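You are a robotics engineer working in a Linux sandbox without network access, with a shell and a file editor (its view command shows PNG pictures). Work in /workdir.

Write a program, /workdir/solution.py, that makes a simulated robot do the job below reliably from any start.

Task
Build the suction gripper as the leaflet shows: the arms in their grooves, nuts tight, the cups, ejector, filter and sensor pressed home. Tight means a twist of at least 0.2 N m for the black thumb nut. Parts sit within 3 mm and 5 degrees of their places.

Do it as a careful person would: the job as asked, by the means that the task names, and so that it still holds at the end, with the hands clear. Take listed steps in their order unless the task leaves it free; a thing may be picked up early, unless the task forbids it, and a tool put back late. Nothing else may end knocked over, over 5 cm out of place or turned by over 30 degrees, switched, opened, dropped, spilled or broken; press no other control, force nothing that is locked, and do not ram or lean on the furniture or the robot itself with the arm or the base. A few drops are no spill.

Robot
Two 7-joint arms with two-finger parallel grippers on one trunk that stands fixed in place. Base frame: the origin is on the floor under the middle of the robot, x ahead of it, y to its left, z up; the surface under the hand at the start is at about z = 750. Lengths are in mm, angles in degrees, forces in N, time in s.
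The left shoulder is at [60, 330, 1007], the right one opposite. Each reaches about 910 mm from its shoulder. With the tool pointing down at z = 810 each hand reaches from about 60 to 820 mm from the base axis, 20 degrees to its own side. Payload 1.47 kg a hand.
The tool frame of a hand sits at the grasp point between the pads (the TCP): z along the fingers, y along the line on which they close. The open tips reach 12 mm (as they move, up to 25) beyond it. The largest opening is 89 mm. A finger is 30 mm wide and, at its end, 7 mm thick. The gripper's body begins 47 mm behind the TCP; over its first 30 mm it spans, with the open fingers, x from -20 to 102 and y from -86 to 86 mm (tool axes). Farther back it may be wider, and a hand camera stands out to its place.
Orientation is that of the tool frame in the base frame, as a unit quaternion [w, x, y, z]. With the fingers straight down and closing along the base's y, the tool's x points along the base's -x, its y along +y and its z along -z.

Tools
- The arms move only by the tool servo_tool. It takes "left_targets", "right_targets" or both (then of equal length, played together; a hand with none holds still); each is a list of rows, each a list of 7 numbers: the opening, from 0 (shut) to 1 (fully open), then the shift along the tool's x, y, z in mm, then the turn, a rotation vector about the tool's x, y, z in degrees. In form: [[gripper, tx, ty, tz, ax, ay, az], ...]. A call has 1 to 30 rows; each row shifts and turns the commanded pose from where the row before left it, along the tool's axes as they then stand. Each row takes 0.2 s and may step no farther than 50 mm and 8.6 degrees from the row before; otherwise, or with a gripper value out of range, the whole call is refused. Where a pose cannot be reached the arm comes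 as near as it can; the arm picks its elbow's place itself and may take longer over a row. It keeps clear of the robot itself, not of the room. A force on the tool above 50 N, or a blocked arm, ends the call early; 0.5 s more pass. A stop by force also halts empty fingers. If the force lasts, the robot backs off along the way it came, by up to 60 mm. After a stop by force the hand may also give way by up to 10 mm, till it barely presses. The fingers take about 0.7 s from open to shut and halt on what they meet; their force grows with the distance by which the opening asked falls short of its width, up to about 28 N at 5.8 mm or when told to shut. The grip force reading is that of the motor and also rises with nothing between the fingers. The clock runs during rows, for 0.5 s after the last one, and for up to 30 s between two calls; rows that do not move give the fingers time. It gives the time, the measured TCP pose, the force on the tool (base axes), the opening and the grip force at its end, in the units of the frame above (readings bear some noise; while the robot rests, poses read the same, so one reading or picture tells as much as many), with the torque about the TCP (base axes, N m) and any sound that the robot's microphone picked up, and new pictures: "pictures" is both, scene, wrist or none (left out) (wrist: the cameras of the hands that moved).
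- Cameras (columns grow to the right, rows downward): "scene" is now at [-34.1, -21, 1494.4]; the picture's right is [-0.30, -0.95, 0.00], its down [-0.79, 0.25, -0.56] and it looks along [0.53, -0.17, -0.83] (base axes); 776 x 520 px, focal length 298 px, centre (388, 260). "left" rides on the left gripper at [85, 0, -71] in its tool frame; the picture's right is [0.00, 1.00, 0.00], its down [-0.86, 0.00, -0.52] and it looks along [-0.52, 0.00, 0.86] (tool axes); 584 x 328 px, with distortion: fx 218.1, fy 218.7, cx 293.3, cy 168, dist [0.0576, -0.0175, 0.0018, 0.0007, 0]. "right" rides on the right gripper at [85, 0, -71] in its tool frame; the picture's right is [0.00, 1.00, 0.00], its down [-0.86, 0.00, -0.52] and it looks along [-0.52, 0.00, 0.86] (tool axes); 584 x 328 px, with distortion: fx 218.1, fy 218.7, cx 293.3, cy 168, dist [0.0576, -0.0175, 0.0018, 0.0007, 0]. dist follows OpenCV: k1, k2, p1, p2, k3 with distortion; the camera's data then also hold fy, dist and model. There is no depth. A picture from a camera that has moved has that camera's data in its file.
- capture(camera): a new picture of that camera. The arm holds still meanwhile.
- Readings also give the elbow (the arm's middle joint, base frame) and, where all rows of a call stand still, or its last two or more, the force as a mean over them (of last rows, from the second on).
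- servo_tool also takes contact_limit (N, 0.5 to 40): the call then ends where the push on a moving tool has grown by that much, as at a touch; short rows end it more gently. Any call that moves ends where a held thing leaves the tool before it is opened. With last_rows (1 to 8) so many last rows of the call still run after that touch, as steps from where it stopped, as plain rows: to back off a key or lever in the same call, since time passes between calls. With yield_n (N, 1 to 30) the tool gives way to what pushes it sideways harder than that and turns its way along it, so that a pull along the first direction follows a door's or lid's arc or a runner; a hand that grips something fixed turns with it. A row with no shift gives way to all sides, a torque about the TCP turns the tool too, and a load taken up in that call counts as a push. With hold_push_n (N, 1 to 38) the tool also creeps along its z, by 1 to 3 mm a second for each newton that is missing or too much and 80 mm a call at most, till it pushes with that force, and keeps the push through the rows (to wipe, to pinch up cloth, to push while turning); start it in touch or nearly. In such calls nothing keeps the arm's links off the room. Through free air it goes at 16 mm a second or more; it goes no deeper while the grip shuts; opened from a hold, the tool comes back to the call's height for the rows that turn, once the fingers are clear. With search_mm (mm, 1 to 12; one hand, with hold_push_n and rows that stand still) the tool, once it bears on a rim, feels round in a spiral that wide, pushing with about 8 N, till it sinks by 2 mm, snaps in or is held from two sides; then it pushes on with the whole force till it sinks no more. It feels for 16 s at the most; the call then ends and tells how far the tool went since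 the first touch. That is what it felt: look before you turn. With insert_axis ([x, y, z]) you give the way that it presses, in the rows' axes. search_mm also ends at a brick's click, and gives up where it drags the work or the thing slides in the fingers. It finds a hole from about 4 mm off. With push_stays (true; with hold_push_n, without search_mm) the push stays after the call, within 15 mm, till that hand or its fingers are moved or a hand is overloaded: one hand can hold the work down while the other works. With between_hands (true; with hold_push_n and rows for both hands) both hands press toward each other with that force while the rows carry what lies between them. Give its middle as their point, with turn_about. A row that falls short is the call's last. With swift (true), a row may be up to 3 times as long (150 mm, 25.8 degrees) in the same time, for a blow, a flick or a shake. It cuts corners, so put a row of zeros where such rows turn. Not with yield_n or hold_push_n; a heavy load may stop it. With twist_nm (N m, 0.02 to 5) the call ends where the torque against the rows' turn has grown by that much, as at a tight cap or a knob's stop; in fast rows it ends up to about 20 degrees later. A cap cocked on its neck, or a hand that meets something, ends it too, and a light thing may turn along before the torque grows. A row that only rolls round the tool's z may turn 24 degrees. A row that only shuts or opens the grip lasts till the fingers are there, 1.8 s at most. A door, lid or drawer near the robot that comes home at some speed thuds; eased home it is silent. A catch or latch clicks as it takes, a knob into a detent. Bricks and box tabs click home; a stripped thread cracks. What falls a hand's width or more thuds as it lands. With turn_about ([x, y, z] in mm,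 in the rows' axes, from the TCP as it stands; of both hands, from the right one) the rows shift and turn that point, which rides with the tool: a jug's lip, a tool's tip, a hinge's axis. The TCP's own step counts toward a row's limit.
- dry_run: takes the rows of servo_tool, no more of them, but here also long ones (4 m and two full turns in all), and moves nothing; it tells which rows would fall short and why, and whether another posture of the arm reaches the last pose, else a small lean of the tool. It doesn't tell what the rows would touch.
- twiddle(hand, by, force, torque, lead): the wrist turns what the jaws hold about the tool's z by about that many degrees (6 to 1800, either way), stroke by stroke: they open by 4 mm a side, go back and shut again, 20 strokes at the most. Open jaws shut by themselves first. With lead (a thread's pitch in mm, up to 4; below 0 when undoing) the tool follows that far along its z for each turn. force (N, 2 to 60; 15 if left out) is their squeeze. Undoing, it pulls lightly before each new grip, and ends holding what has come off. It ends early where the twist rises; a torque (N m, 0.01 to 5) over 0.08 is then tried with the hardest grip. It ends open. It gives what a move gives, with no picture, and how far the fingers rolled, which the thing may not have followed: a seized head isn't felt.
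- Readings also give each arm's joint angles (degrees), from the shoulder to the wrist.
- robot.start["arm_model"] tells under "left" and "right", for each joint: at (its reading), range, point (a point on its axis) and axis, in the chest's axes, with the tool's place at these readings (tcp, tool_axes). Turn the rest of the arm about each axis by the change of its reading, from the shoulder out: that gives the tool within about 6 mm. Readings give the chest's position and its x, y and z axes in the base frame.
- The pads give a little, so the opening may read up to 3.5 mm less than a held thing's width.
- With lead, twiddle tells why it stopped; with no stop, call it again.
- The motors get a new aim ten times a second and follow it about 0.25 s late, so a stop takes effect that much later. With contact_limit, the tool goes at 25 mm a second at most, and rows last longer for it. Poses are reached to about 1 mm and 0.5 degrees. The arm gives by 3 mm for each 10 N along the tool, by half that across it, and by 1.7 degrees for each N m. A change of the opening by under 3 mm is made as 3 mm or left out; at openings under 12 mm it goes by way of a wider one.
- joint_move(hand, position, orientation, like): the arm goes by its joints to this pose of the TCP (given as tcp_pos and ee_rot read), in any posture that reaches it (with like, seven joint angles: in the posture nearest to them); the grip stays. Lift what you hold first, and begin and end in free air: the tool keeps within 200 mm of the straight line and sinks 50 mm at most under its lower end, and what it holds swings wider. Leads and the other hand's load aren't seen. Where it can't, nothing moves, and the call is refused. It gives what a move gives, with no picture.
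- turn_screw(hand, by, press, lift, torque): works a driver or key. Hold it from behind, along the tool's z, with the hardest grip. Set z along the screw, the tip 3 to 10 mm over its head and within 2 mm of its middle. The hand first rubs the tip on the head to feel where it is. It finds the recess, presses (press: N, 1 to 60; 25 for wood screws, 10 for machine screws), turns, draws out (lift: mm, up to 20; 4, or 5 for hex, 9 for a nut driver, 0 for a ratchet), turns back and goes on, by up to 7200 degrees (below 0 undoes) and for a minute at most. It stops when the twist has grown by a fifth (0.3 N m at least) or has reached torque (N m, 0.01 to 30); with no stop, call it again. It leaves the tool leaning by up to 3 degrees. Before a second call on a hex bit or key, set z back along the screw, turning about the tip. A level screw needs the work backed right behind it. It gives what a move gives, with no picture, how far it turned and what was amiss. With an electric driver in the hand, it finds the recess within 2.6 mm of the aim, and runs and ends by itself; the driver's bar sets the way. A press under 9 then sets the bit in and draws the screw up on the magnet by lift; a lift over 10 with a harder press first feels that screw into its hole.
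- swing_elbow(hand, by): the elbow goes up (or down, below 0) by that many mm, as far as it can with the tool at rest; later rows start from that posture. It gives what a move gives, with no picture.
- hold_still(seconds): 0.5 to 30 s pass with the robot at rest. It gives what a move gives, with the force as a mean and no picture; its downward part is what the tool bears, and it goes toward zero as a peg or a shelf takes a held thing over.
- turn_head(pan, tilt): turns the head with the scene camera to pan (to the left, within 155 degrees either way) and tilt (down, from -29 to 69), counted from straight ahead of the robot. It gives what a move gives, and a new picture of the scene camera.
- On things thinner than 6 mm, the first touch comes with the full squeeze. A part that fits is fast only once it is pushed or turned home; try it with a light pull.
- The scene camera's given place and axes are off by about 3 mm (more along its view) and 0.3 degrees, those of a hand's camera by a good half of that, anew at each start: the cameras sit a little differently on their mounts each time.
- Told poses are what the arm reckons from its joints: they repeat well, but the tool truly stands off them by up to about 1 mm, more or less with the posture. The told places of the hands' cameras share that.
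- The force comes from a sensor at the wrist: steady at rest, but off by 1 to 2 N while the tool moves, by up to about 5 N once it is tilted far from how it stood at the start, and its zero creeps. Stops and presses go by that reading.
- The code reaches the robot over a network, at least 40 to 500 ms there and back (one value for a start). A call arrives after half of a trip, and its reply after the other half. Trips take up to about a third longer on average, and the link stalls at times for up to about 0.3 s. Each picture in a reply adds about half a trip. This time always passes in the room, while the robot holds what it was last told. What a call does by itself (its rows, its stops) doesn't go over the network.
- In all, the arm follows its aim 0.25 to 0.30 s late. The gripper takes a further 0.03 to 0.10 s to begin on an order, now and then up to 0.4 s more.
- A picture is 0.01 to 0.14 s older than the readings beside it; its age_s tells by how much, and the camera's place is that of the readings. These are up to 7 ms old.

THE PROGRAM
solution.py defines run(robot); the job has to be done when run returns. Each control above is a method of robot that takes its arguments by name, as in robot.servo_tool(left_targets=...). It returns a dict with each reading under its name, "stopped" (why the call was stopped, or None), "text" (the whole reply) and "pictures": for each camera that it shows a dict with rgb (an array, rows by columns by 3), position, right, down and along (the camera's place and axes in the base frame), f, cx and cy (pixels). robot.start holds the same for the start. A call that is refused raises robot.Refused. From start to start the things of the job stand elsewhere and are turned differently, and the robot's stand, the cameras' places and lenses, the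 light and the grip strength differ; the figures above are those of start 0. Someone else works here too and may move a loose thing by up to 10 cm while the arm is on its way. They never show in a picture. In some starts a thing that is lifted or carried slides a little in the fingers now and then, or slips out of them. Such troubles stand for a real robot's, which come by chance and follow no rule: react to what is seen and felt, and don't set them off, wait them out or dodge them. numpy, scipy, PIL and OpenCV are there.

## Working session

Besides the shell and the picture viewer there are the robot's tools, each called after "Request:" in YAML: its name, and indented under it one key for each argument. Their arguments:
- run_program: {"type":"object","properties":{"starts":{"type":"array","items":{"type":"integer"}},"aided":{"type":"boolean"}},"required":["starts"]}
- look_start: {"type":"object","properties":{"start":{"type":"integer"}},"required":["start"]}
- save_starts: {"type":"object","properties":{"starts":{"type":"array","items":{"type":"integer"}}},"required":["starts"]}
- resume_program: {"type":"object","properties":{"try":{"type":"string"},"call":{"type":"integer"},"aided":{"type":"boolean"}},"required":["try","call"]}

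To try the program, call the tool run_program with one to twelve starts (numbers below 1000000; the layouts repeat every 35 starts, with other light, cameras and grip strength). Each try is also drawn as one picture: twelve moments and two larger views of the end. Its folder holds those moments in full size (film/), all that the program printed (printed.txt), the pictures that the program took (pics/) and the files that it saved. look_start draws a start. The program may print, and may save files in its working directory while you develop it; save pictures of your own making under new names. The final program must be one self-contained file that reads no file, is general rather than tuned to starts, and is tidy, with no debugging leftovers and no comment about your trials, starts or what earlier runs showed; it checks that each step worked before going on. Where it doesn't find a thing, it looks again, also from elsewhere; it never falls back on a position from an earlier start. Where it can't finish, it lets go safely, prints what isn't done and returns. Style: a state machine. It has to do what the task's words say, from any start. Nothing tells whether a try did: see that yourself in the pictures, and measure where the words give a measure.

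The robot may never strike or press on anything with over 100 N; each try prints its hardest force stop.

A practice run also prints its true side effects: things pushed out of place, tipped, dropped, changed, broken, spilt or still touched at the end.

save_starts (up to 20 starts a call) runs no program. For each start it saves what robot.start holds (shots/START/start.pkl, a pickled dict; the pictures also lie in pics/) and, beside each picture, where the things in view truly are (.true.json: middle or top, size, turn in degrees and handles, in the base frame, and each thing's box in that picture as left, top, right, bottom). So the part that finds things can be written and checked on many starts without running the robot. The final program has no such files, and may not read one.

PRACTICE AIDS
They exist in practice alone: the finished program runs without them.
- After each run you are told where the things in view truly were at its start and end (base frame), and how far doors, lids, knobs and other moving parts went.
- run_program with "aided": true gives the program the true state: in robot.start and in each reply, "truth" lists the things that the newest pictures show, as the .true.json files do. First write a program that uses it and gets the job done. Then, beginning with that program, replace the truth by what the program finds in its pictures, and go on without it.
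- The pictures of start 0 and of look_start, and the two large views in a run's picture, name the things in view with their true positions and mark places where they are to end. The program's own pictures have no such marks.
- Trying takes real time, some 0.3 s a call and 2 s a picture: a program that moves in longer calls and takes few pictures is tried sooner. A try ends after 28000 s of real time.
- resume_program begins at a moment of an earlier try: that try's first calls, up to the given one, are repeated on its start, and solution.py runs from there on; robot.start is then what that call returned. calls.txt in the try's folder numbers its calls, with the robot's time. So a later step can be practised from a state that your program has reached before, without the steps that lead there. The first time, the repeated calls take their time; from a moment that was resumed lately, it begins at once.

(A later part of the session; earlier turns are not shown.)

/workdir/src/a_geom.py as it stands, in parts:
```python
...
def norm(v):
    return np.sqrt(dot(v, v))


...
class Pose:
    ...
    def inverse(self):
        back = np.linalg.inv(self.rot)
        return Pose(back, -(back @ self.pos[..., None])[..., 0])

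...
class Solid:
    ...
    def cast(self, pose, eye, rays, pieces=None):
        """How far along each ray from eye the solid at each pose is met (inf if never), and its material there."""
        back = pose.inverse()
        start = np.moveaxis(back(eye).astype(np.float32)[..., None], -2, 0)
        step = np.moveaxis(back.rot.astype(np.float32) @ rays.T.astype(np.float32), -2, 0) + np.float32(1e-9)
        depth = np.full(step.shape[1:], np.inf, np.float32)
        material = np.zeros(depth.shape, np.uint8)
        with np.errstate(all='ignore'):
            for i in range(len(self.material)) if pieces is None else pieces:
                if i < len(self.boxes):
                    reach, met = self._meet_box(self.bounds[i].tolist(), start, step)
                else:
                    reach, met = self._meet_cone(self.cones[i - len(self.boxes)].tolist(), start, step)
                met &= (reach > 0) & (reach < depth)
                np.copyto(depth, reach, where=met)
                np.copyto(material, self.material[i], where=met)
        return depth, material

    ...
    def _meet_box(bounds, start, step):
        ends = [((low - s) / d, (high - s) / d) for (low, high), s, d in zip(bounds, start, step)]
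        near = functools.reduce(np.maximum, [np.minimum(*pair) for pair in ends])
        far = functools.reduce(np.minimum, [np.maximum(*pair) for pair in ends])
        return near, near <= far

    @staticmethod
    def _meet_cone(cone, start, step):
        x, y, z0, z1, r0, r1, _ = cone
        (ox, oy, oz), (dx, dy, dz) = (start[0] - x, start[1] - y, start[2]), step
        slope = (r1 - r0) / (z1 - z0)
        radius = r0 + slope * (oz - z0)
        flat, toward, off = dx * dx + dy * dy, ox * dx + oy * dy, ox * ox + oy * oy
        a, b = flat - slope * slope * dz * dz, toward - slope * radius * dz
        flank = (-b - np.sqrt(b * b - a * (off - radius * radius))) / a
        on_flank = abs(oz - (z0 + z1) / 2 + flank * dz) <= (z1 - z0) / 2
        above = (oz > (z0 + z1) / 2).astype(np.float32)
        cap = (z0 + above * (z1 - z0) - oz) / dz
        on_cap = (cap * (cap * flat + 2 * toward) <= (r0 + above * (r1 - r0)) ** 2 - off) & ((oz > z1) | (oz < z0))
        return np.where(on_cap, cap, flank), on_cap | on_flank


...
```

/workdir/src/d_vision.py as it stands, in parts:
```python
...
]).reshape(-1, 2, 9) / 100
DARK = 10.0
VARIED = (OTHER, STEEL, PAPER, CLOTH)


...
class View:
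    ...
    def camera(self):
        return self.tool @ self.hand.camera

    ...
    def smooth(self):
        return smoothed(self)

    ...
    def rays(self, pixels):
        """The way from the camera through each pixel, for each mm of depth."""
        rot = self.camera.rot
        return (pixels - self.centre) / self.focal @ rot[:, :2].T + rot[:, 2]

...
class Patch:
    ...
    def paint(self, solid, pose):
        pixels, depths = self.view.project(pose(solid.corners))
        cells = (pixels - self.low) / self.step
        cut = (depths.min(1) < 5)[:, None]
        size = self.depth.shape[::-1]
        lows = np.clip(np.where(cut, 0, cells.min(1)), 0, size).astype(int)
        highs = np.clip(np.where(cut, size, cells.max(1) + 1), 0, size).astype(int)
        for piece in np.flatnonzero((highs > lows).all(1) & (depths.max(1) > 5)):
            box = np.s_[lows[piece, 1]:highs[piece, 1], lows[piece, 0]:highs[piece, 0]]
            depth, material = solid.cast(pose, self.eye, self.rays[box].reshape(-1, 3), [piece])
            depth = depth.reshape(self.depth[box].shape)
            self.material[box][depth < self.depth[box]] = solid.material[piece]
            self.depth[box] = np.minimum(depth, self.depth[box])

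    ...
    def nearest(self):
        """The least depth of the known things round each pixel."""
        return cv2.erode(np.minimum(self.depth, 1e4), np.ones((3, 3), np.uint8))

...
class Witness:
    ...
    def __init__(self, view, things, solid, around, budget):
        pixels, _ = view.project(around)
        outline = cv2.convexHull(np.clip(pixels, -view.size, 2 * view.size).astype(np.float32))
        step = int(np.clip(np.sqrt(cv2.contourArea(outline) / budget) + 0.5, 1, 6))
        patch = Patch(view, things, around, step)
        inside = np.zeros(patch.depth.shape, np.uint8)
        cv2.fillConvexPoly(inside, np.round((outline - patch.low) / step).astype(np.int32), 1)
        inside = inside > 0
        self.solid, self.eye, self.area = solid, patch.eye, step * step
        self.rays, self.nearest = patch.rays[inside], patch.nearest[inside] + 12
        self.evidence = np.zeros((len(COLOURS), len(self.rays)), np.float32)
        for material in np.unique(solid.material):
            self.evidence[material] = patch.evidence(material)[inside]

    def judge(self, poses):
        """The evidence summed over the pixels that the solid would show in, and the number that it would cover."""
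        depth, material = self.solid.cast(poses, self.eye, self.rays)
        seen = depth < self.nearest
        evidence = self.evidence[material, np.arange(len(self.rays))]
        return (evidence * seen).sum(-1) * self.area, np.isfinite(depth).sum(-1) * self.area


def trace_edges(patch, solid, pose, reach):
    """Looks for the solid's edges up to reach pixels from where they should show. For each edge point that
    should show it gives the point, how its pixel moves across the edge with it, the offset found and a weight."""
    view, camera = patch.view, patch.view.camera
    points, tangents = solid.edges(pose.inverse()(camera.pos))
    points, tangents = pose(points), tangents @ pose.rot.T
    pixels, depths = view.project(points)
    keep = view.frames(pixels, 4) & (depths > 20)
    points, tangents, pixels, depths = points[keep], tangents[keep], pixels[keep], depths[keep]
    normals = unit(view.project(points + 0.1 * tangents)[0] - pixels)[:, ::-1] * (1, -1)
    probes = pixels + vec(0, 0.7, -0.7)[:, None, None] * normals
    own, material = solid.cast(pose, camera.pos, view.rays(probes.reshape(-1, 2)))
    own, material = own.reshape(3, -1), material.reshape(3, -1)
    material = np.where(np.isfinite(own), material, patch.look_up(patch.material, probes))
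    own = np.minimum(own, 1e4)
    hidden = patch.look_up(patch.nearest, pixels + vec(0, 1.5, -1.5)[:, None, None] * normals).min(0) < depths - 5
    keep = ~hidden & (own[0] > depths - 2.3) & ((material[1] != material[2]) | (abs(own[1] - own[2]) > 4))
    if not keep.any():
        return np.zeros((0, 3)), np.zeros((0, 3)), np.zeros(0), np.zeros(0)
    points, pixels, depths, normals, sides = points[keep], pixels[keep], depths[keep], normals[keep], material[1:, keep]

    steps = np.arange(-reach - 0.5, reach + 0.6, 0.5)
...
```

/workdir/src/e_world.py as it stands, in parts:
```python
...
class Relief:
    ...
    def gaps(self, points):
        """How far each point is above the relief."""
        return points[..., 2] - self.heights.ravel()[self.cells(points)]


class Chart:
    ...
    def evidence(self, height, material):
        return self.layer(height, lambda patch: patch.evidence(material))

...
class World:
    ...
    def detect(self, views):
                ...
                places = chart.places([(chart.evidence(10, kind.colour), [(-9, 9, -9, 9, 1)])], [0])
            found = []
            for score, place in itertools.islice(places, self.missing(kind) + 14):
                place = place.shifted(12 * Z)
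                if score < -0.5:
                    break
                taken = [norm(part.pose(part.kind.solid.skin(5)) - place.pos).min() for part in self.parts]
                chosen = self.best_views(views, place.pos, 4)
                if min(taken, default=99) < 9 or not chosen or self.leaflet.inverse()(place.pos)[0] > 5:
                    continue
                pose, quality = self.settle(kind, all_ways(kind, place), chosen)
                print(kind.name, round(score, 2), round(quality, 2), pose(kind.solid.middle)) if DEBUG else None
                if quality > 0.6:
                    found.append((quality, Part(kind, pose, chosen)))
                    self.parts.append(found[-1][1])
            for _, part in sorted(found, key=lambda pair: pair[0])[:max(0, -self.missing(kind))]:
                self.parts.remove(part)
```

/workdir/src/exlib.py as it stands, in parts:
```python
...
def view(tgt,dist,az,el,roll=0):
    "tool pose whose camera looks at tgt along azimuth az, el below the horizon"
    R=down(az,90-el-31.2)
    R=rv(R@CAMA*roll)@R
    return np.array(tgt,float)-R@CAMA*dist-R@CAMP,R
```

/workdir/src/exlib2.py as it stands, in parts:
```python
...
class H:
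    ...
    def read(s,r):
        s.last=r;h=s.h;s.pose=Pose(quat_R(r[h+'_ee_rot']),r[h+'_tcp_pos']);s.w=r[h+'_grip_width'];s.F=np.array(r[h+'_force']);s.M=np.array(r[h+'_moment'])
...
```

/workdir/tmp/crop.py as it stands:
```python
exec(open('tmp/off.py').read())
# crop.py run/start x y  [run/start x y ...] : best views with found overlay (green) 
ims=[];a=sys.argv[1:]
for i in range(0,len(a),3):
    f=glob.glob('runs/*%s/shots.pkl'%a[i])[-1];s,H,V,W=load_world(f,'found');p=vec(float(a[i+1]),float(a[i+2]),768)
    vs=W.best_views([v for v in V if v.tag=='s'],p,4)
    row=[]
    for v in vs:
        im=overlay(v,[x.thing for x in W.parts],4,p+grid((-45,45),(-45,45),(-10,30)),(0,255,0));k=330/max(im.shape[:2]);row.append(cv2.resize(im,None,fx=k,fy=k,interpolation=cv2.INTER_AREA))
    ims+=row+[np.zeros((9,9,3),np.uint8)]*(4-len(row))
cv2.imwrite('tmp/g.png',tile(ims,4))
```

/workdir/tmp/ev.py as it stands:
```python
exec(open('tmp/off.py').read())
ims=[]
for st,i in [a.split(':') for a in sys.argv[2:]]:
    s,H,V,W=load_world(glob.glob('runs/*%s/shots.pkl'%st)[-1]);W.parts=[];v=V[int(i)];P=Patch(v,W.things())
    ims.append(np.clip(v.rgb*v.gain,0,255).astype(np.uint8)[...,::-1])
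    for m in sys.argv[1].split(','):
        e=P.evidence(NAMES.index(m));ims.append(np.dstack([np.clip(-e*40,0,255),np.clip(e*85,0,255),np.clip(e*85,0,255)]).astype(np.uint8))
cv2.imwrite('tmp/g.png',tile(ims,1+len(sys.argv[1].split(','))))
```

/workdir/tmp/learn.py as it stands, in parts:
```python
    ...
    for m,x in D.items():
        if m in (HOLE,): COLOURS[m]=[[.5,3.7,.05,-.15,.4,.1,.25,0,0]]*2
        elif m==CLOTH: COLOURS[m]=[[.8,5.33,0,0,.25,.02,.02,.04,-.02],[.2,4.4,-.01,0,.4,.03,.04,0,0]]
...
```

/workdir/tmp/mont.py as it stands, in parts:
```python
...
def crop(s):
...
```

View /workdir/tmp/g.png

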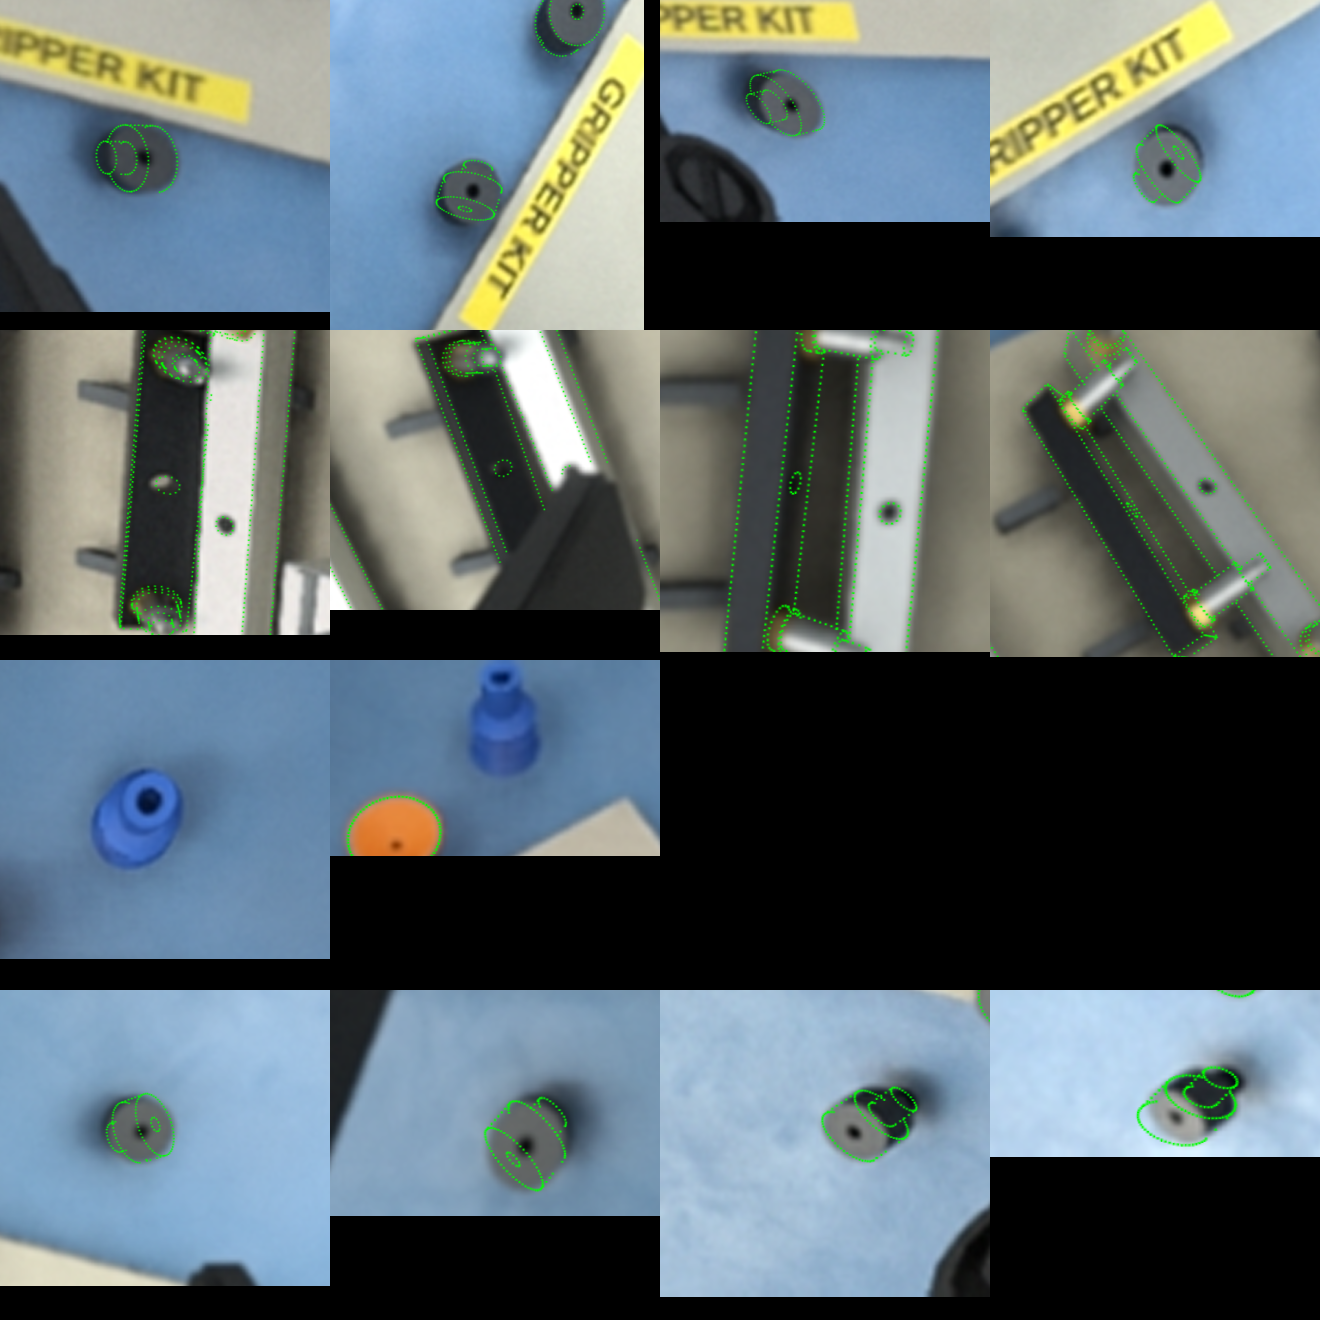

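```bash
cd /workdir && python - <<'E'
s=open('src/a_geom.py').read()
s=s.replace('''        """How far along each ray from eye the solid at each pose is met (inf if never), and its material there."""''','''        """How far along each ray from eye the solid at each pose is met (inf if never), and on which face.
        Each piece has three face numbers."""''')
s=s.replace("        material = np.zeros(depth.shape, np.uint8)\n","        faces = np.zeros(depth.shape, np.uint8)\n")
s=s.replace("reach, met = self._meet_box","reach, met, face = self._meet_box").replace("reach, met = self._meet_cone","reach, met, face = self._meet_cone")
s=s.replace("                np.copyto(material, self.material[i], where=met)\n        return depth, material","                np.copyto(faces, face + np.uint8(3 * i), where=met)\n        return depth, faces")
s=s.replace('''        near = functools.reduce(np.maximum, [np.minimum(*pair) for pair in ends])
''','''        entries = [np.minimum(*pair) for pair in ends]
        near = functools.reduce(np.maximum, entries)
''').replace("        return near, near <= far\n","        return near, near <= far, (near > entries[0]) * np.uint8(1) + (near == entries[2])\n")
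s=s.replace("on_cap | on_flank\n","on_cap | on_flank, on_cap\n")
open('src/a_geom.py','w').write(s)
s=open('src/d_vision.py').read()
s=s.replace('''            depth, material = solid.cast(pose, self.eye, self.rays[box].reshape(-1, 3), [piece])
            depth = depth.reshape(self.depth[box].shape)
''','''            depth = solid.cast(pose, self.eye, self.rays[box].reshape(-1, 3), [piece])[0].reshape(self.depth[box].shape)
''')
s=s.replace('''    own, material = solid.cast(pose, camera.pos, view.rays(probes.reshape(-1, 2)))
    own, material = own.reshape(3, -1), material.reshape(3, -1)
''','''    own, faces = solid.cast(pose, camera.pos, view.rays(probes.reshape(-1, 2)))
    own, material = own.reshape(3, -1), solid.material[faces.reshape(3, -1) // 3]
''')
old=s[s.index("        self.solid, self.eye, self.area"):s.index("def trace_edges")]
new='''        self.solid, self.eye, self.area = solid, patch.eye, step * step
        self.rays, self.nearest = patch.rays[inside], patch.nearest[inside] + 12
        self.evidence = np.repeat([patch.evidence(material)[inside] for material in solid.material], 3, 0)
        number = np.where(inside, np.cumsum(inside).reshape(inside.shape) - 1, -1)
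        pairs = np.c_[np.r_[number[1:].ravel(), number[:, 1:].ravel()], np.r_[number[:-1].ravel(), number[:, :-1].ravel()]]
        self.one, self.other = pairs[pairs.min(1) >= 0].T
        shade = np.log(view.smooth[patch.window][inside] + 2 * DARK)
        contrast = norm(shade[self.one] - shade[self.other])
        self.edges = (EDGE_WORTH / step * (contrast / (contrast + 0.06 * step ** 0.5) - 0.55)).astype(np.float32)

    def judge(self, poses):
        """The evidence of colours and edges summed over the pixels that the solid would show in, and the
        number of pixels that it would cover."""
        depth, faces = self.solid.cast(poses, self.eye, self.rays)
        covered, seen = np.isfinite(depth), depth < self.nearest
        colours = (self.evidence[faces, np.arange(len(self.rays))] * seen).sum(-1)
        faces = (faces + 1) * seen
        edges = (faces[..., self.one] != faces[..., self.other]) @ self.edges
        return (colours + edges) * self.area, covered.sum(-1) * self.area


'''
s=s.replace(old,new).replace("DARK = 10.0\n","DARK = 10.0\nEDGE_WORTH = 5.0\n")
open('src/d_vision.py','w').write(s)
s=open('src/e_world.py').read()
s=s.replace("if min(taken, default=99) < 9 or not chosen or self.leaflet.inverse()(place.pos)[0] > 5:","if min(taken, default=99) < 9 or not chosen or self.bench.gaps(place.pos) < -12:")
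open('src/e_world.py','w').write(s)
s=open('tmp/learn.py').read()
s=s.replace("[[.5,3.7,.05,-.15,.4,.1,.25,0,0]]*2","[[.7,3.5,0,0,.3,.04,.05,0,0],[.3,3.8,.1,-.3,.4,.1,.25,0,0]]")
open('tmp/learn.py','w').write(s)
E
python tmp/learn.py 'runs/011_start*/shots.pkl' 1 >/dev/null; python tmp/surv.py 'runs/011_start*/shots.pkl'
```

```text
350 0 True True [0. 0. 0.] board [1.31 0.28 0.61] 0.02 body [1.12 0.74 0.59] 0.08 leaf [3.12 3.52 0.67]
   3.3 12.9 s rms [1.27 0.65 1.24 0.73] mean [1.23 0.47 1.02 0.26]
      long arm err [0.85 0.98 2.89] tilt 1/0 dyaw -0
      long arm err [1.18 1.22 1.46] tilt 90/90 dyaw -5
361 11 True True [ 0. 18.  0.] board [-0.77 -0.19  0.31] -0.02 body [-0.73 -0.08  0.04] 0.02 leaf [ 0.98 -0.46  0.02]
   3.4 11.3 s rms [0.89 0.7  0.64 0.75] mean [-0.76 -0.31  0.51  0.17]
363 13 True True [0. 0. 0.] board [0.45 0.41 0.16] 0.13 body [ 0.33  0.12 -0.01] 0.17 leaf [1.   0.72 0.1 ]
   3.3 11.5 s rms [0.72 0.54 0.54 0.47] mean [0.27 0.2  0.25 0.2 ]
366 16 True True [ 4. -2.  0.] board [ 1.85 -0.14 -0.08] -0.02 body [ 1.67 -0.13 -0.27] 0.02 leaf [2.1  1.46 0.25]
   3.3 11.3 s rms [1.64 0.56 0.48 0.79] mean [ 1.58 -0.35  0.2   0.24]
373 23 True True [0. 4. 0.] board [1.19 0.29 0.61] -0.16 body [1.02 0.35 0.48] -0.09 leaf [ 1.01 -3.77  0.51]
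   3.2 12.9 s rms [1.26 0.53 0.77 0.62] mean [1.05 0.03 0.71 0.02]
382 32 True True [0. 2. 0.] board [ 0.01  0.72 -0.1 ] 0.01 body [-0.06  0.5  -0.06] 0.05 leaf None
   3.4 10.5 s rms [0.42 0.76 0.59 0.42] mean [-0.12  0.53  0.25  0.2 ]
```

```bash
cd /workdir
cat src/exlib2.py; cat tmp/ex4.py tmp/ex6.py tmp/ex7.py; ls runs/010_start17 runs/009_start26; cut -c1-420 runs/010_start17/log.txt | head -40
```

```text
import time, pickle, os, sys
exec(open('/workdir/tmp/a_geom_old.py').read())
_g={};exec(open('/workdir/src/exlib.py').read(),_g)
best_ik,down,R_quat,quat_R,view=[_g[k] for k in 'best_ik down R_quat quat_R view'.split()]
_log=open('log.txt','w');import builtins
def print(*a,**k): builtins.print(*a,file=_log,flush=True)
np.set_printoptions(precision=2, suppress=True, linewidth=160)
class H:
    def __init__(s,robot,h):
        s.r=robot;s.h=h;s.read(robot.start);s.aim=s.pose;s.g=min(1,s.w/88.8)
    def read(s,r):
        s.last=r;h=s.h;s.pose=Pose(quat_R(r[h+'_ee_rot']),r[h+'_tcp_pos']);s.w=r[h+'_grip_width'];s.F=np.array(r[h+'_force']);s.M=np.array(r[h+'_moment'])
    def call(s,name,verbose=False,**k):
        t=time.time();t0=s.last['time_s'];r=getattr(s.r,name)(**k);s.read(r)
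        txt=[l for l in r['text'].split('\n') if not any(l.startswith(p) for p in('left','right','time_s','chest','head','truth'))]
        print(name[:5],s.h[0],'T%.1f/%.1f'%(r['time_s']-t0,time.time()-t),'p',s.pose.pos,'d',s.pose.pos-s.aim.pos,turn_of(s.pose.rot@s.aim.rot.T),'F',s.F,'w',s.w,'gf',r[s.h+'_grip_force'],' | '.join(txt).replace('the force on the tool changed by as much as was asked; the commanded pose now lies on the row\'s line, as far along as the tool got','TOUCH')[:420],flush=True)
        return r
    def go(s,p=None,R=None,g=None,step=45,ang=8,still=0,**k):
        if g is not None: s.g=g
        T=Pose(s.aim.rot if R is None else R,s.aim.pos if p is None else p);w=turn_of(s.aim.rot.T@T.rot)
        n=int(max(1,np.ceil(norm(T.pos-s.aim.pos)/step),np.ceil(norm(w)/ang)));rows=[];R=s.aim.rot
        for i in range(n):
            rows.append([float(s.g),*map(float,R.T@(T.pos-s.aim.pos)/n),*map(float,w/n)]);R=R@turn(w/n)
        rows+=[[float(s.g),0,0,0,0,0,0]]*still
        s.aim=T
        while rows:
            r=s.call('servo_tool',**{s.h+'_targets':rows[:30]},**k);rows=rows[30:]
            if r['stopped'] or 'hold_push_n' in k: s.aim=s.pose;break
        return r
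    def by(s,d,**k): return s.go(s.aim.pos+d,**k)
    def jm(s,p,R):
        q=best_ik(s.h,R,np.array(p,float));old=s.aim;s.aim=Pose(R,p)
        try: return s.call('joint_move',hand=s.h,position=list(map(float,p)),orientation=R_quat(R),**({} if q is None else dict(like=list(map(float,q)))))
        except s.r.Refused as e: print('refused',e);s.aim=old
    def snap(s,tag,names=(),cam=None):
        cam=cam or s.h;r=s.r.capture(camera=cam);d=dict(r['pictures'][cam]);d['cam']=cam;d['truth']=r.get('truth');d['pose_'+s.h]=(s.pose.rot,s.pose.pos,s.w)
        pickle.dump(d,open(tag+'.pkl','wb'))
        for t in d['truth'] or []:
            if any(n in t['name'] for n in names) and norm(np.array(t['centre'])-s.pose.pos)<90: print('   ',tag,t['name'],t['centre'],t['yaw'],t['tilt'],t['foot_top_z'])
        return d
def layout():
    s=int(os.getcwd().split('start')[-1].split('_')[0]);return s,pickle.load(open('/workdir/tmp/truth0.pkl','rb'))[s%35]
exec(open('/workdir/src/exlib2.py').read())
def run(robot):
    s,A=layout();L=H(robot,'left');Rr=H(robot,'right');B=vec(640,-70,758)
    Rr.jm([300,-350,1050],down(60))
    R=down(180)
    L.jm([655,250,900],R);L.go(g=.45);L.go([655,250,797.5],contact_limit=5);L.go(g=0,verbose=True);L.go([655,250,900]);L.snap('held',['arm'])
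    S=B+[0,112,0];z0=758+67+14+17.5
    L.go(S+[0,0,z0-758+35]);L.snap('over',['arm'])
    for off in ([0,0],[1.5,0],[0,1.5],[-3,0],[0,-3]):
        print('--- off',off)
        L.go([S[0]+off[0],S[1]+off[1],z0+32],step=10);L.go([S[0]+off[0],S[1]+off[1],z0-2],contact_limit=8,step=4,verbose=True);print('height',L.pose.pos[2]-z0);L.snap(f'off{off[0]}_{off[1]}',['arm'])
        if L.pose.pos[2]-z0>5:
            L.go(still=3,hold_push_n=10,search_mm=5,verbose=True);print('height',L.pose.pos[2]-z0);L.snap(f'srch{off[0]}_{off[1]}',['arm'])
        if off!=[0,-3]: L.by([0,0,z0+32-L.aim.pos[2]],step=10)
    L.go(g=.45);L.by([0,0,60]);L.snap('placed',['arm'])
    N=vec(505,235,758)
    L.go(N+[0,0,160],down(90),g=.5);L.go(N+[0,0,8+25],contact_limit=5);L.go(g=0,verbose=True);L.go(N+[0,0,160]);L.snap('nutheld',['nut'])
    L.go(S+[0,0,160],down(180));L.go(S+[0,0,94+33+5]);L.snap('nutover',['nut'])
    L.go(S+[0,0,94+33-14],contact_limit=5,step=2,verbose=True);print('nut bottom',L.pose.pos[2]-33-758);L.snap('nuton',['nut'])
    L.go(still=3,hold_push_n=8,search_mm=4,verbose=True);print('nut bottom',L.pose.pos[2]-33-758);L.snap('nuton2',['nut'])
    for i in range(4):
        r=L.call('twiddle',hand='left',by=1080,lead=1,torque=.3,verbose=True);L.aim=L.pose;print(r['text'][:1500] if i==0 else '');print('nut bottom',L.pose.pos[2]-33-758);L.snap(f'tw{i}',['nut'])
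        if r['stopped']: break
    L.go(g=.5);L.by([0,0,60]);L.snap('end',['nut','arm'])
exec(open('/workdir/src/exlib2.py').read())
def arm(L,src,S):
    L.jm(src+[0,0,110],down(180));L.go(src+[0,0,30],g=.45);L.go(src+[0,0,9.5],contact_limit=5);L.go(g=0);L.by([0,0,110])
    z0=758+67+14+17.5;L.go(S+[0,0,z0-758+35]);L.by([0,0,-37],contact_limit=8)
    if L.pose.pos[2]-z0>5: L.go(still=3,hold_push_n=10,search_mm=5)
    L.go(g=.45);L.by([0,0,60])
def nut(L,N,S):
    L.go(N+[0,0,160],down(180),g=.5);L.go(N+[0,0,50]);L.go(N+[0,0,8+25],contact_limit=5);L.go(g=0);L.go(N+[0,0,160])
    L.go(S+[0,0,160]);L.go(S+[0,0,94+33+3]);L.go(S+[0,0,94+33-14],contact_limit=5,step=2);print('nut bottom',L.pose.pos[2]-33-758)
    if L.pose.pos[2]-33-758>88: L.go(still=3,hold_push_n=8,search_mm=4,verbose=True);print('nut bottom',L.pose.pos[2]-33-758)
    for i in range(3):
        if L.call('twiddle',hand=L.h,by=1800,lead=1,torque=.3,verbose=True)['stopped']: break
    L.aim=L.pose;L.go(g=.5);L.by([0,0,60]);L.snap('nutend',['nut'])
def seat(h,zero,tag,name,mode,top,R):
    "zero: tcp when part's bottom is at the mouth"
    st=lambda t:(print('  depth',t,h.pose.pos-zero),h.snap(tag+t,[name]))
    h.go(zero+[0,0,6]);st('over');h.by([0,0,-20],contact_limit=4,step=1);st('touch')
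    if h.pose.pos[2]-zero[2]>-1.2: h.go(still=3,hold_push_n=8,search_mm=3,verbose=True,insert_axis=list(map(float,R.T@-Z)));st('search')
    if mode=='A':
        h.by([0,0,-22],contact_limit=24,step=.75,verbose=True);st('push')
    elif mode=='C':
        p0=h.pose.pos.copy()
        for i in range(14):
            e=(p0-h.pose.pos)*[1,1,0]*.7+h.F*[1,1,0]*.1
            r=h.by(e+[0,0,-1.5],step=5)
            if 'snap' in r['text'] or h.F[2]>27: break
        st('push');h.go(h.pose.pos+[0,0,.5])
    else:
        h.by([0,0,-8],contact_limit=7,step=.75,verbose=True);st('push')
    h.go(g=.5);h.by([0,0,60]);st('free')
    g=.1 if 'cup' in tag else 0
    h.go(top+[0,0,25+15],down(bearing(-R[:,0]),0) if norm(top[:2]-[60,-330])<700 else R,g=g);h.by([0,0,-30],contact_limit=3,step=2);print('  press touch',h.pose.pos-top-[0,0,25]);h.by([0,0,-22],contact_limit=26,step=.75,verbose=True);print('  pressed',h.pose.pos-top-[0,0,25]);h.by([0,0,60],g=.5);st('end')
def cup(h,src,dst,tipz,tag,name,mode,al=0,az=180,g=0,H=32):
    R=down(az,al);tip=lambda p:p+[0,0,tipz]-R[:,2]*24.5
    h.jm(tip(src)+[0,0,150],R);h.go(tip(src)+[0,0,30],g=.5);h.go(tip(src),contact_limit=5);h.go(g=g);h.by([0,0,140]);h.snap(tag+'held',[name]);print('  expect bottom',src+[0,0,140])
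    h.go(tip(dst)+[0,0,25]);seat(h,tip(dst),tag,name,mode,dst+[0,0,H-9],R)
def lying(h,c,a,L,r,al,s):
    "tool leaning al from the part's axis; tips cross the axis s from the stem end"
    z=-np.cos(np.radians(al))*a-np.sin(np.radians(al))*Z;x=unit(Z-z*z[2]);R=np.c_[x,np.cross(z,x),z]
    low=16*np.cos(np.radians(al));tipc=c+a*(s-L/2);tipc[2]=max(c[2],c[2]-r+low+1);tipc+=a*(tipc[2]-c[2])*np.tan(np.radians(al))*-1
    T=Pose(R,tipc-25*z);h.jm(T.pos+[0,0,130],R);h.go(T.pos+[0,0,25],g=.45);h.go(T.pos,contact_limit=4);h.go(g=0);h.by([0,0,170])
    return Pose(np.c_[np.cross(np.cross(a,Z),a),np.cross(a,Z),a],c-a*L/2).inverse()@T
def upright(G,p,az):
    T=G;T=Pose(turn(Z*(az-bearing(G.rot[:,2]))),p)@G;return T
def run(robot):
    s,A=layout();L=H(robot,'left');Rr=H(robot,'right');B=vec(640,-70,758)
    Rr.jm([300,-350,1050],down(60));v=(s-26)//35
    if v in(0,1):
        arm(L,vec(655,126,788),B+[0,-0,0]) if 0 else arm(L,vec(655,250,788),B+[0,112,0]);nut(L,vec(505,235,758),B+[0,112,0]);L.jm([300,350,1050],down(-60))
        cup(Rr,vec(664,-291,758),B+[-78,112,112],14,'cup1','blue','AB'[v],g=[0,.27][v])
        cup(Rr,vec(634,-405,758),B+[78,112,112],14,'cup2','blue','CB'[v],al=25,az=20,g=[.27,0][v])
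    elif v in(2,3):
        arm(L,vec(655,188,788),B);nut(L,vec(505,235,758),B);L.jm([300,350,1050],down(-60))
        cup(Rr,vec(584,-310,758),B+[-50,0,112],12,'cup1','orange','AB'[v-2],H=25,g=[0,.33][v-2])
        cup(Rr,vec(773,-460,750),B+[50,0,112],14,'cup2','orange','CB'[v-2],al=15,az=0,H=25,g=.33)
    else:
        L.jm([300,350,1050],down(-60));h=Rr
        for name,c,a,Ln,r,port in(('filter',vec(521,-120,769),heading(184.),43,11,[-26,56,77.4]),('sensor',vec(441,-225,762),heading(192.),34,12,[0,-56,77.4])):
            G=lying(h,c,a,Ln,r,[45,35][v-4],22);h.snap(name+'held',[name])
            if v==4:
                S=B+[-90,-200,12];T=upright(G,S,0);h.go(T.pos+[0,0,110],T.rot);h.go(T.pos+[0,0,8]);h.snap(name+'sockover',[name]);print(S);h.by([0,0,-22],contact_limit=4,step=1.5);print('  depth',h.pose.pos-T.pos)
                if h.pose.pos[2]-T.pos[2]>-5: h.go(still=3,hold_push_n=8,search_mm=4,verbose=True,insert_axis=list(map(float,T.rot.T@-Z)));print('  depth',h.pose.pos-T.pos)
                h.go(g=.45);h.by([0,0,70]);d=h.snap(name+'sock',[name]);R=down(180)
                h.go(S+[0,0,120],R);h.go(S+[0,0,3+25],contact_limit=4);h.go(g=0);h.by([0,0,140]);h.snap(name+'held2',[name]);zero=B+port+[0,0,13+25];h.go(zero+[0,0,40])
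            else:
                T=upright(G,B+port,0);R=T.rot;zero=T.pos;h.go(zero+[-60,0,70],R);h.go(zero+[0,0,50])
            seat(h,zero,name,name,'A',B+port+[0,0,Ln-10],R)
exec(open('/workdir/src/exlib2.py').read())
def cup(h,src,dst,tipz,tag,name,comp,off,al=0,az=180,g=0):
    R=down(az,al);tip=lambda p:p+[0,0,tipz]-R[:,2]*24.5
    h.jm(tip(src)+[0,0,150],R);h.go(tip(src)+[0,0,30],g=.5);h.go(tip(src),contact_limit=5);h.go(g=g);h.by([0,0,160]);h.snap(tag+'held',[name])
    zero=tip(dst)+off;h.go(zero+[0,0,140]);h.go(zero+[0,0,25])
    st=lambda t:(print('  depth',t,h.pose.pos-zero),h.snap(tag+t,[name]))
    h.go(zero+[0,0,6]);st('over');h.by([0,0,-16],contact_limit=3,step=1);st('touch')
    out=unit((zero-[60,-330,0])*[1,1,0])
    r=h.by(vec(0,0,-20)-out*20*comp,contact_limit=30,step=.7);st('push')
    if not r['stopped']: h.go(h.pose.pos+[0,0,0]+(h.aim.pos-h.pose.pos)*0);h.aim=h.aim
    h.by([0,0,8],contact_limit=6,step=.5);st('pull')
    h.go(g=.5);h.by([0,0,60]);st('free')
def run(robot):
    s,A=layout();L=H(robot,'left');h=H(robot,'right');v=(s-17)//35
    L.jm([300,350,1050],down(-60))
    off=[(0,0,0),(1.3,0,0),(0,1.3,0),(-1.5,-1,0)][v]
    cup(h,vec(610,-346,758),vec(541,-62,803),14,'c1','blue',0,off,az=180)
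    cup(h,vec(689,-474,758),vec(541,94,803),14,'c2','blue',.09,off,al=[0,0,20,35][v],az=[120,180,0,0][v])
    if v==0:
        h.jm([684,-70,914],down(0,15));print(h.last['right_joint angles']);h.by([0,0,50]);print(h.last['right_joint angles']);h.go([690,-70,926],down(0,0));print(h.last['text'])
        h.jm([550,-270,900],down(0,45));print(h.last['right_joint angles']);h.go([550,-270,900],down(180,0));print(h.last['text']);h.go([640,-126,930],down(180,0));print(h.last['text'])
    if v==1:
        for i,(az,el,d,y) in enumerate([(0,40,330,-120),(-20,35,300,-200),(15,45,300,-150)]):
            p,R=view([880,y,860],d,az,el);h.jm(p,R);h.snap(f'leaf{i}')
        for i,(az,el,d) in enumerate([(180,80,260),(90,60,260)]):
            p,R=view([655,138,760],d,az,el)
            if i==0: h.jm([300,-350,1050],down(60))
            L.jm(p,R);L.snap(f'rest{i}')
runs/009_start26:
calls.txt
cup1end.pkl
cup1free.pkl
cup1held.pkl
cup1over.pkl
cup1push.pkl
cup1touch.pkl
cup2end.pkl
cup2free.pkl
cup2held.pkl
cup2over.pkl
cup2push.pkl
cup2touch.pkl
film
film.png
nutend.pkl
pics
printed.txt
solution.py

runs/010_start17:
c1free.pkl
c1held.pkl
c1over.pkl
c1pull.pkl
c1push.pkl
c1touch.pkl
c2free.pkl
c2held.pkl
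c2over.pkl
c2pull.pkl
c2push.pkl
c2touch.pkl
calls.txt
film
film.png
log.txt
pics
printed.txt
solution.py
joint l T5.9/8.2 p [ 299.9  350.  1049.9] d [-0.1  0.  -0.1] [-0.16 -0.04  0.25] F [ 0.   0.  -0.1] w 88.9 gf 0.0 
joint r T9.6/6.7 p [ 610.  -346.   945.9] d [ 0.   0.  -0.6] [-0.   -0.11 -0.23] F [-0.1 -0.1 -0.3] w 88.9 gf 0.0 
servo r T1.4/1.7 p [ 610.3 -346.   826.9] d [0.3 0.  0.4] [ 0.11  0.11 -0.23] F [-0.1 -0.4  0. ] w 44.3 gf 0.0 
servo r T2.0/2.9 p [ 609.9 -346.   796.6] d [-0.1  0.   0.1] [ 0.11  0.11 -0.34] F [ 0.1 -0.2  0. ] w 44.3 gf 0.1 
servo r T1.4/2.9 p [ 609.9 -346.   797. ] d [-0.1  0.   0.5] [ 0.11  0.11 -0.23] F [ 0.  -0.3  1. ] w 20.2 gf 27.8 
servo r T1.7/3.9 p [ 610.  -345.7  956.9] d [0.  0.3 0.4] [ 0.11  0.11 -0.23] F [ 0.  -0.5  0.3] w 20.2 gf 28.2 
    c1held blue bellows cup [610.0, -346.0, 934.0] -17.0 2 [917.0, 950.0]
servo r T2.5/5.3 p [541.1 -62.  981.4] d [ 0.1  0.  -0.1] [ 0.    0.23 -0.34] F [ 0.2 -0.7 -0.4] w 20.2 gf 27.9 
servo r T1.4/3.3 p [540.9 -61.9 867. ] d [-0.1  0.1  0.5] [ 0.11  0.11 -0.23] F [ 0.4 -0.2  0.2] w 20.2 gf 27.7 
servo r T1.0/2.1 p [540.7 -61.5 848.3] d [-0.3  0.5  0.8] [ 0.11 -0.   -0.23] F [ 0.5 -0.8  0.1] w 25.2 gf 27.9 
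  depth over [-0.3  0.5  6.8]
    c1over blue bellows cup [540.0, -62.0, 825.0] -17.0 3 [809.0, 842.0]
servo r T3.4/8.3 p [541.2 -61.7 838.8] d [0.2 0.3 7.3] [ 0.    0.11 -0.23] F [ 0.2 -0.4  0.9] w 29.2 gf 27.9 stopped in row 12 (right hand): TOUCH
  depth touch [ 0.2  0.3 -2.7]
    c1touch blue bellows cup [541.0, -61.0, 817.0] -17.0 2 [800.0, 834.0]
servo r T7.0/17.0 p [543.7 -61.3 832.3] d [ 2.5  0.4 13.5] [ 0.23 -0.57 -0.  ] F [-3.7 -4.2 20.7] w 29.2 gf 28.4 heard: snap
  depth push [ 2.7  0.7 -9.2]
    c1push blue bellows cup [543.0, -61.0, 810.0] -17.0 3 [793.0, 827.0]
servo r T1.3/3.8 p [543.4 -61.1 832.5] d [-0.3  0.2  0.2] [ 0.11 -0.   -0.  ] F [ 0.1 -0.8  1.3] w 29.2 gf 27.9 
servo r T4.0/10.0 p [542.7 -61.7 840.3] d [-1.  -0.4  0. ] [0. 0. 0.] F [ 0.  -0.1 -0.9] w 29.2 gf 27.7 
  depth pull [ 1.7  0.3 -1.2]
    c1pull blue bellows cup [542.0, -61.0, 818.0] -17.0 4 [801.0, 836.0]
servo r T1.5/2.5 p [542.9 -61.5 840.6] d [-0.8 -0.2  0.3] [0. 0. 0.] F [-0.1 -0.3 -0.1] w 44.3 gf 0.0 
servo r T1.2/1.5 p [543.2 -62.  899.7] d [-0.5 -0.7 -0.6] [ 0.11 -0.   -0.  ] F [ 0.3 -0.3  0. ] w 44.3 gf 0.1 
  depth free [ 2.2  0.  58.2]
    c1free blue bellows cup [542.0, -63.0, 810.0] -16.0 4 [793.0, 827.0]
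joint r T2.0/2.7 p [ 688.2 -476.2  945.6] d [-0.8 -2.2 -0.9] [-0.1   0.06 -0.1 ] F [ 0.2 -0.5 -0.5] w 44.3 gf 0.1 
servo r T1.4/1.9 p [ 689.9 -473.9  827. ] d [0.9 0.1 0.5] [ 0.1  -0.06 -0.1 ] F [-0.2  0.   1. ] w 44.3 gf 0.1 
servo r T2.0/3.0 p [ 688.7 -473.7  796.1] d [-0.3  0.3 -0.4] [ 0.06  0.1  -0.1 ] F [-0.1 -0.4  0.1] w 44.3 gf 0.1 
servo r T1.4/2.9 p [ 688.8 -474.   796.9] d [-0.2  0.   0.4] [ 0.1  -0.06 -0.1 ] F [-0.3 -0.7  1. ] w 20.5 gf 27.7 
servo r T1.7/3.5 p [ 689.  -474.1  957.5] d [ 0.  -0.1  1. ] [ 0.1  -0.06 -0.  ] F [-0.1 -0.5  0.1] w 20.2 gf 28.0 
    c2held blue bellows cup [690.0, -474.0, 935.0] 90.0 1 [918.0, 951.0]
servo r T4.7/9.1 p [541.2  92.6 982.3] d [ 0.2 -1.4  0.8] [ 0.11  0.2  -0.  ] F [-0.2 -0.2  0.2] w 20.2 gf 27.6 
servo r T2.2/4.2 p [541.1  93.8 867.9] d [ 0.1 -0.2  1.4] [ 0.06  0.1  -0.  ] F [ 0.3 -0.2 -0.5] w 20.2 gf 28.4 
servo r T1.8/4.9 p [540.8  94.1 847.9] d [-0.2  0.1  0.4] [ 0.06  0.1  -0.  ] F [ 0.  -0.1 -0.4] w 28.8 gf 27.7 
  depth over [-0.2  0.1  6.4]
    c2over blue bellows cup [540.0, 94.0, 826.0] 89.0 2 [809.0, 842.0]
servo r T2.9/7.8 p [541.1  93.2 840.6] d [ 0.1 -0.8  9.1] [-0.04  0.16 -0.  ] F [-0.6 -1.2  0.2] w 29.2 gf 28.2 stopped in row 9 (right hand): TOUCH
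  depth touch [ 0.1 -0.8 -0.9]
    c2touch blue bellows cup [541.0, 93.0, 818.0] 89.0 4 [801.0, 835.0]
```

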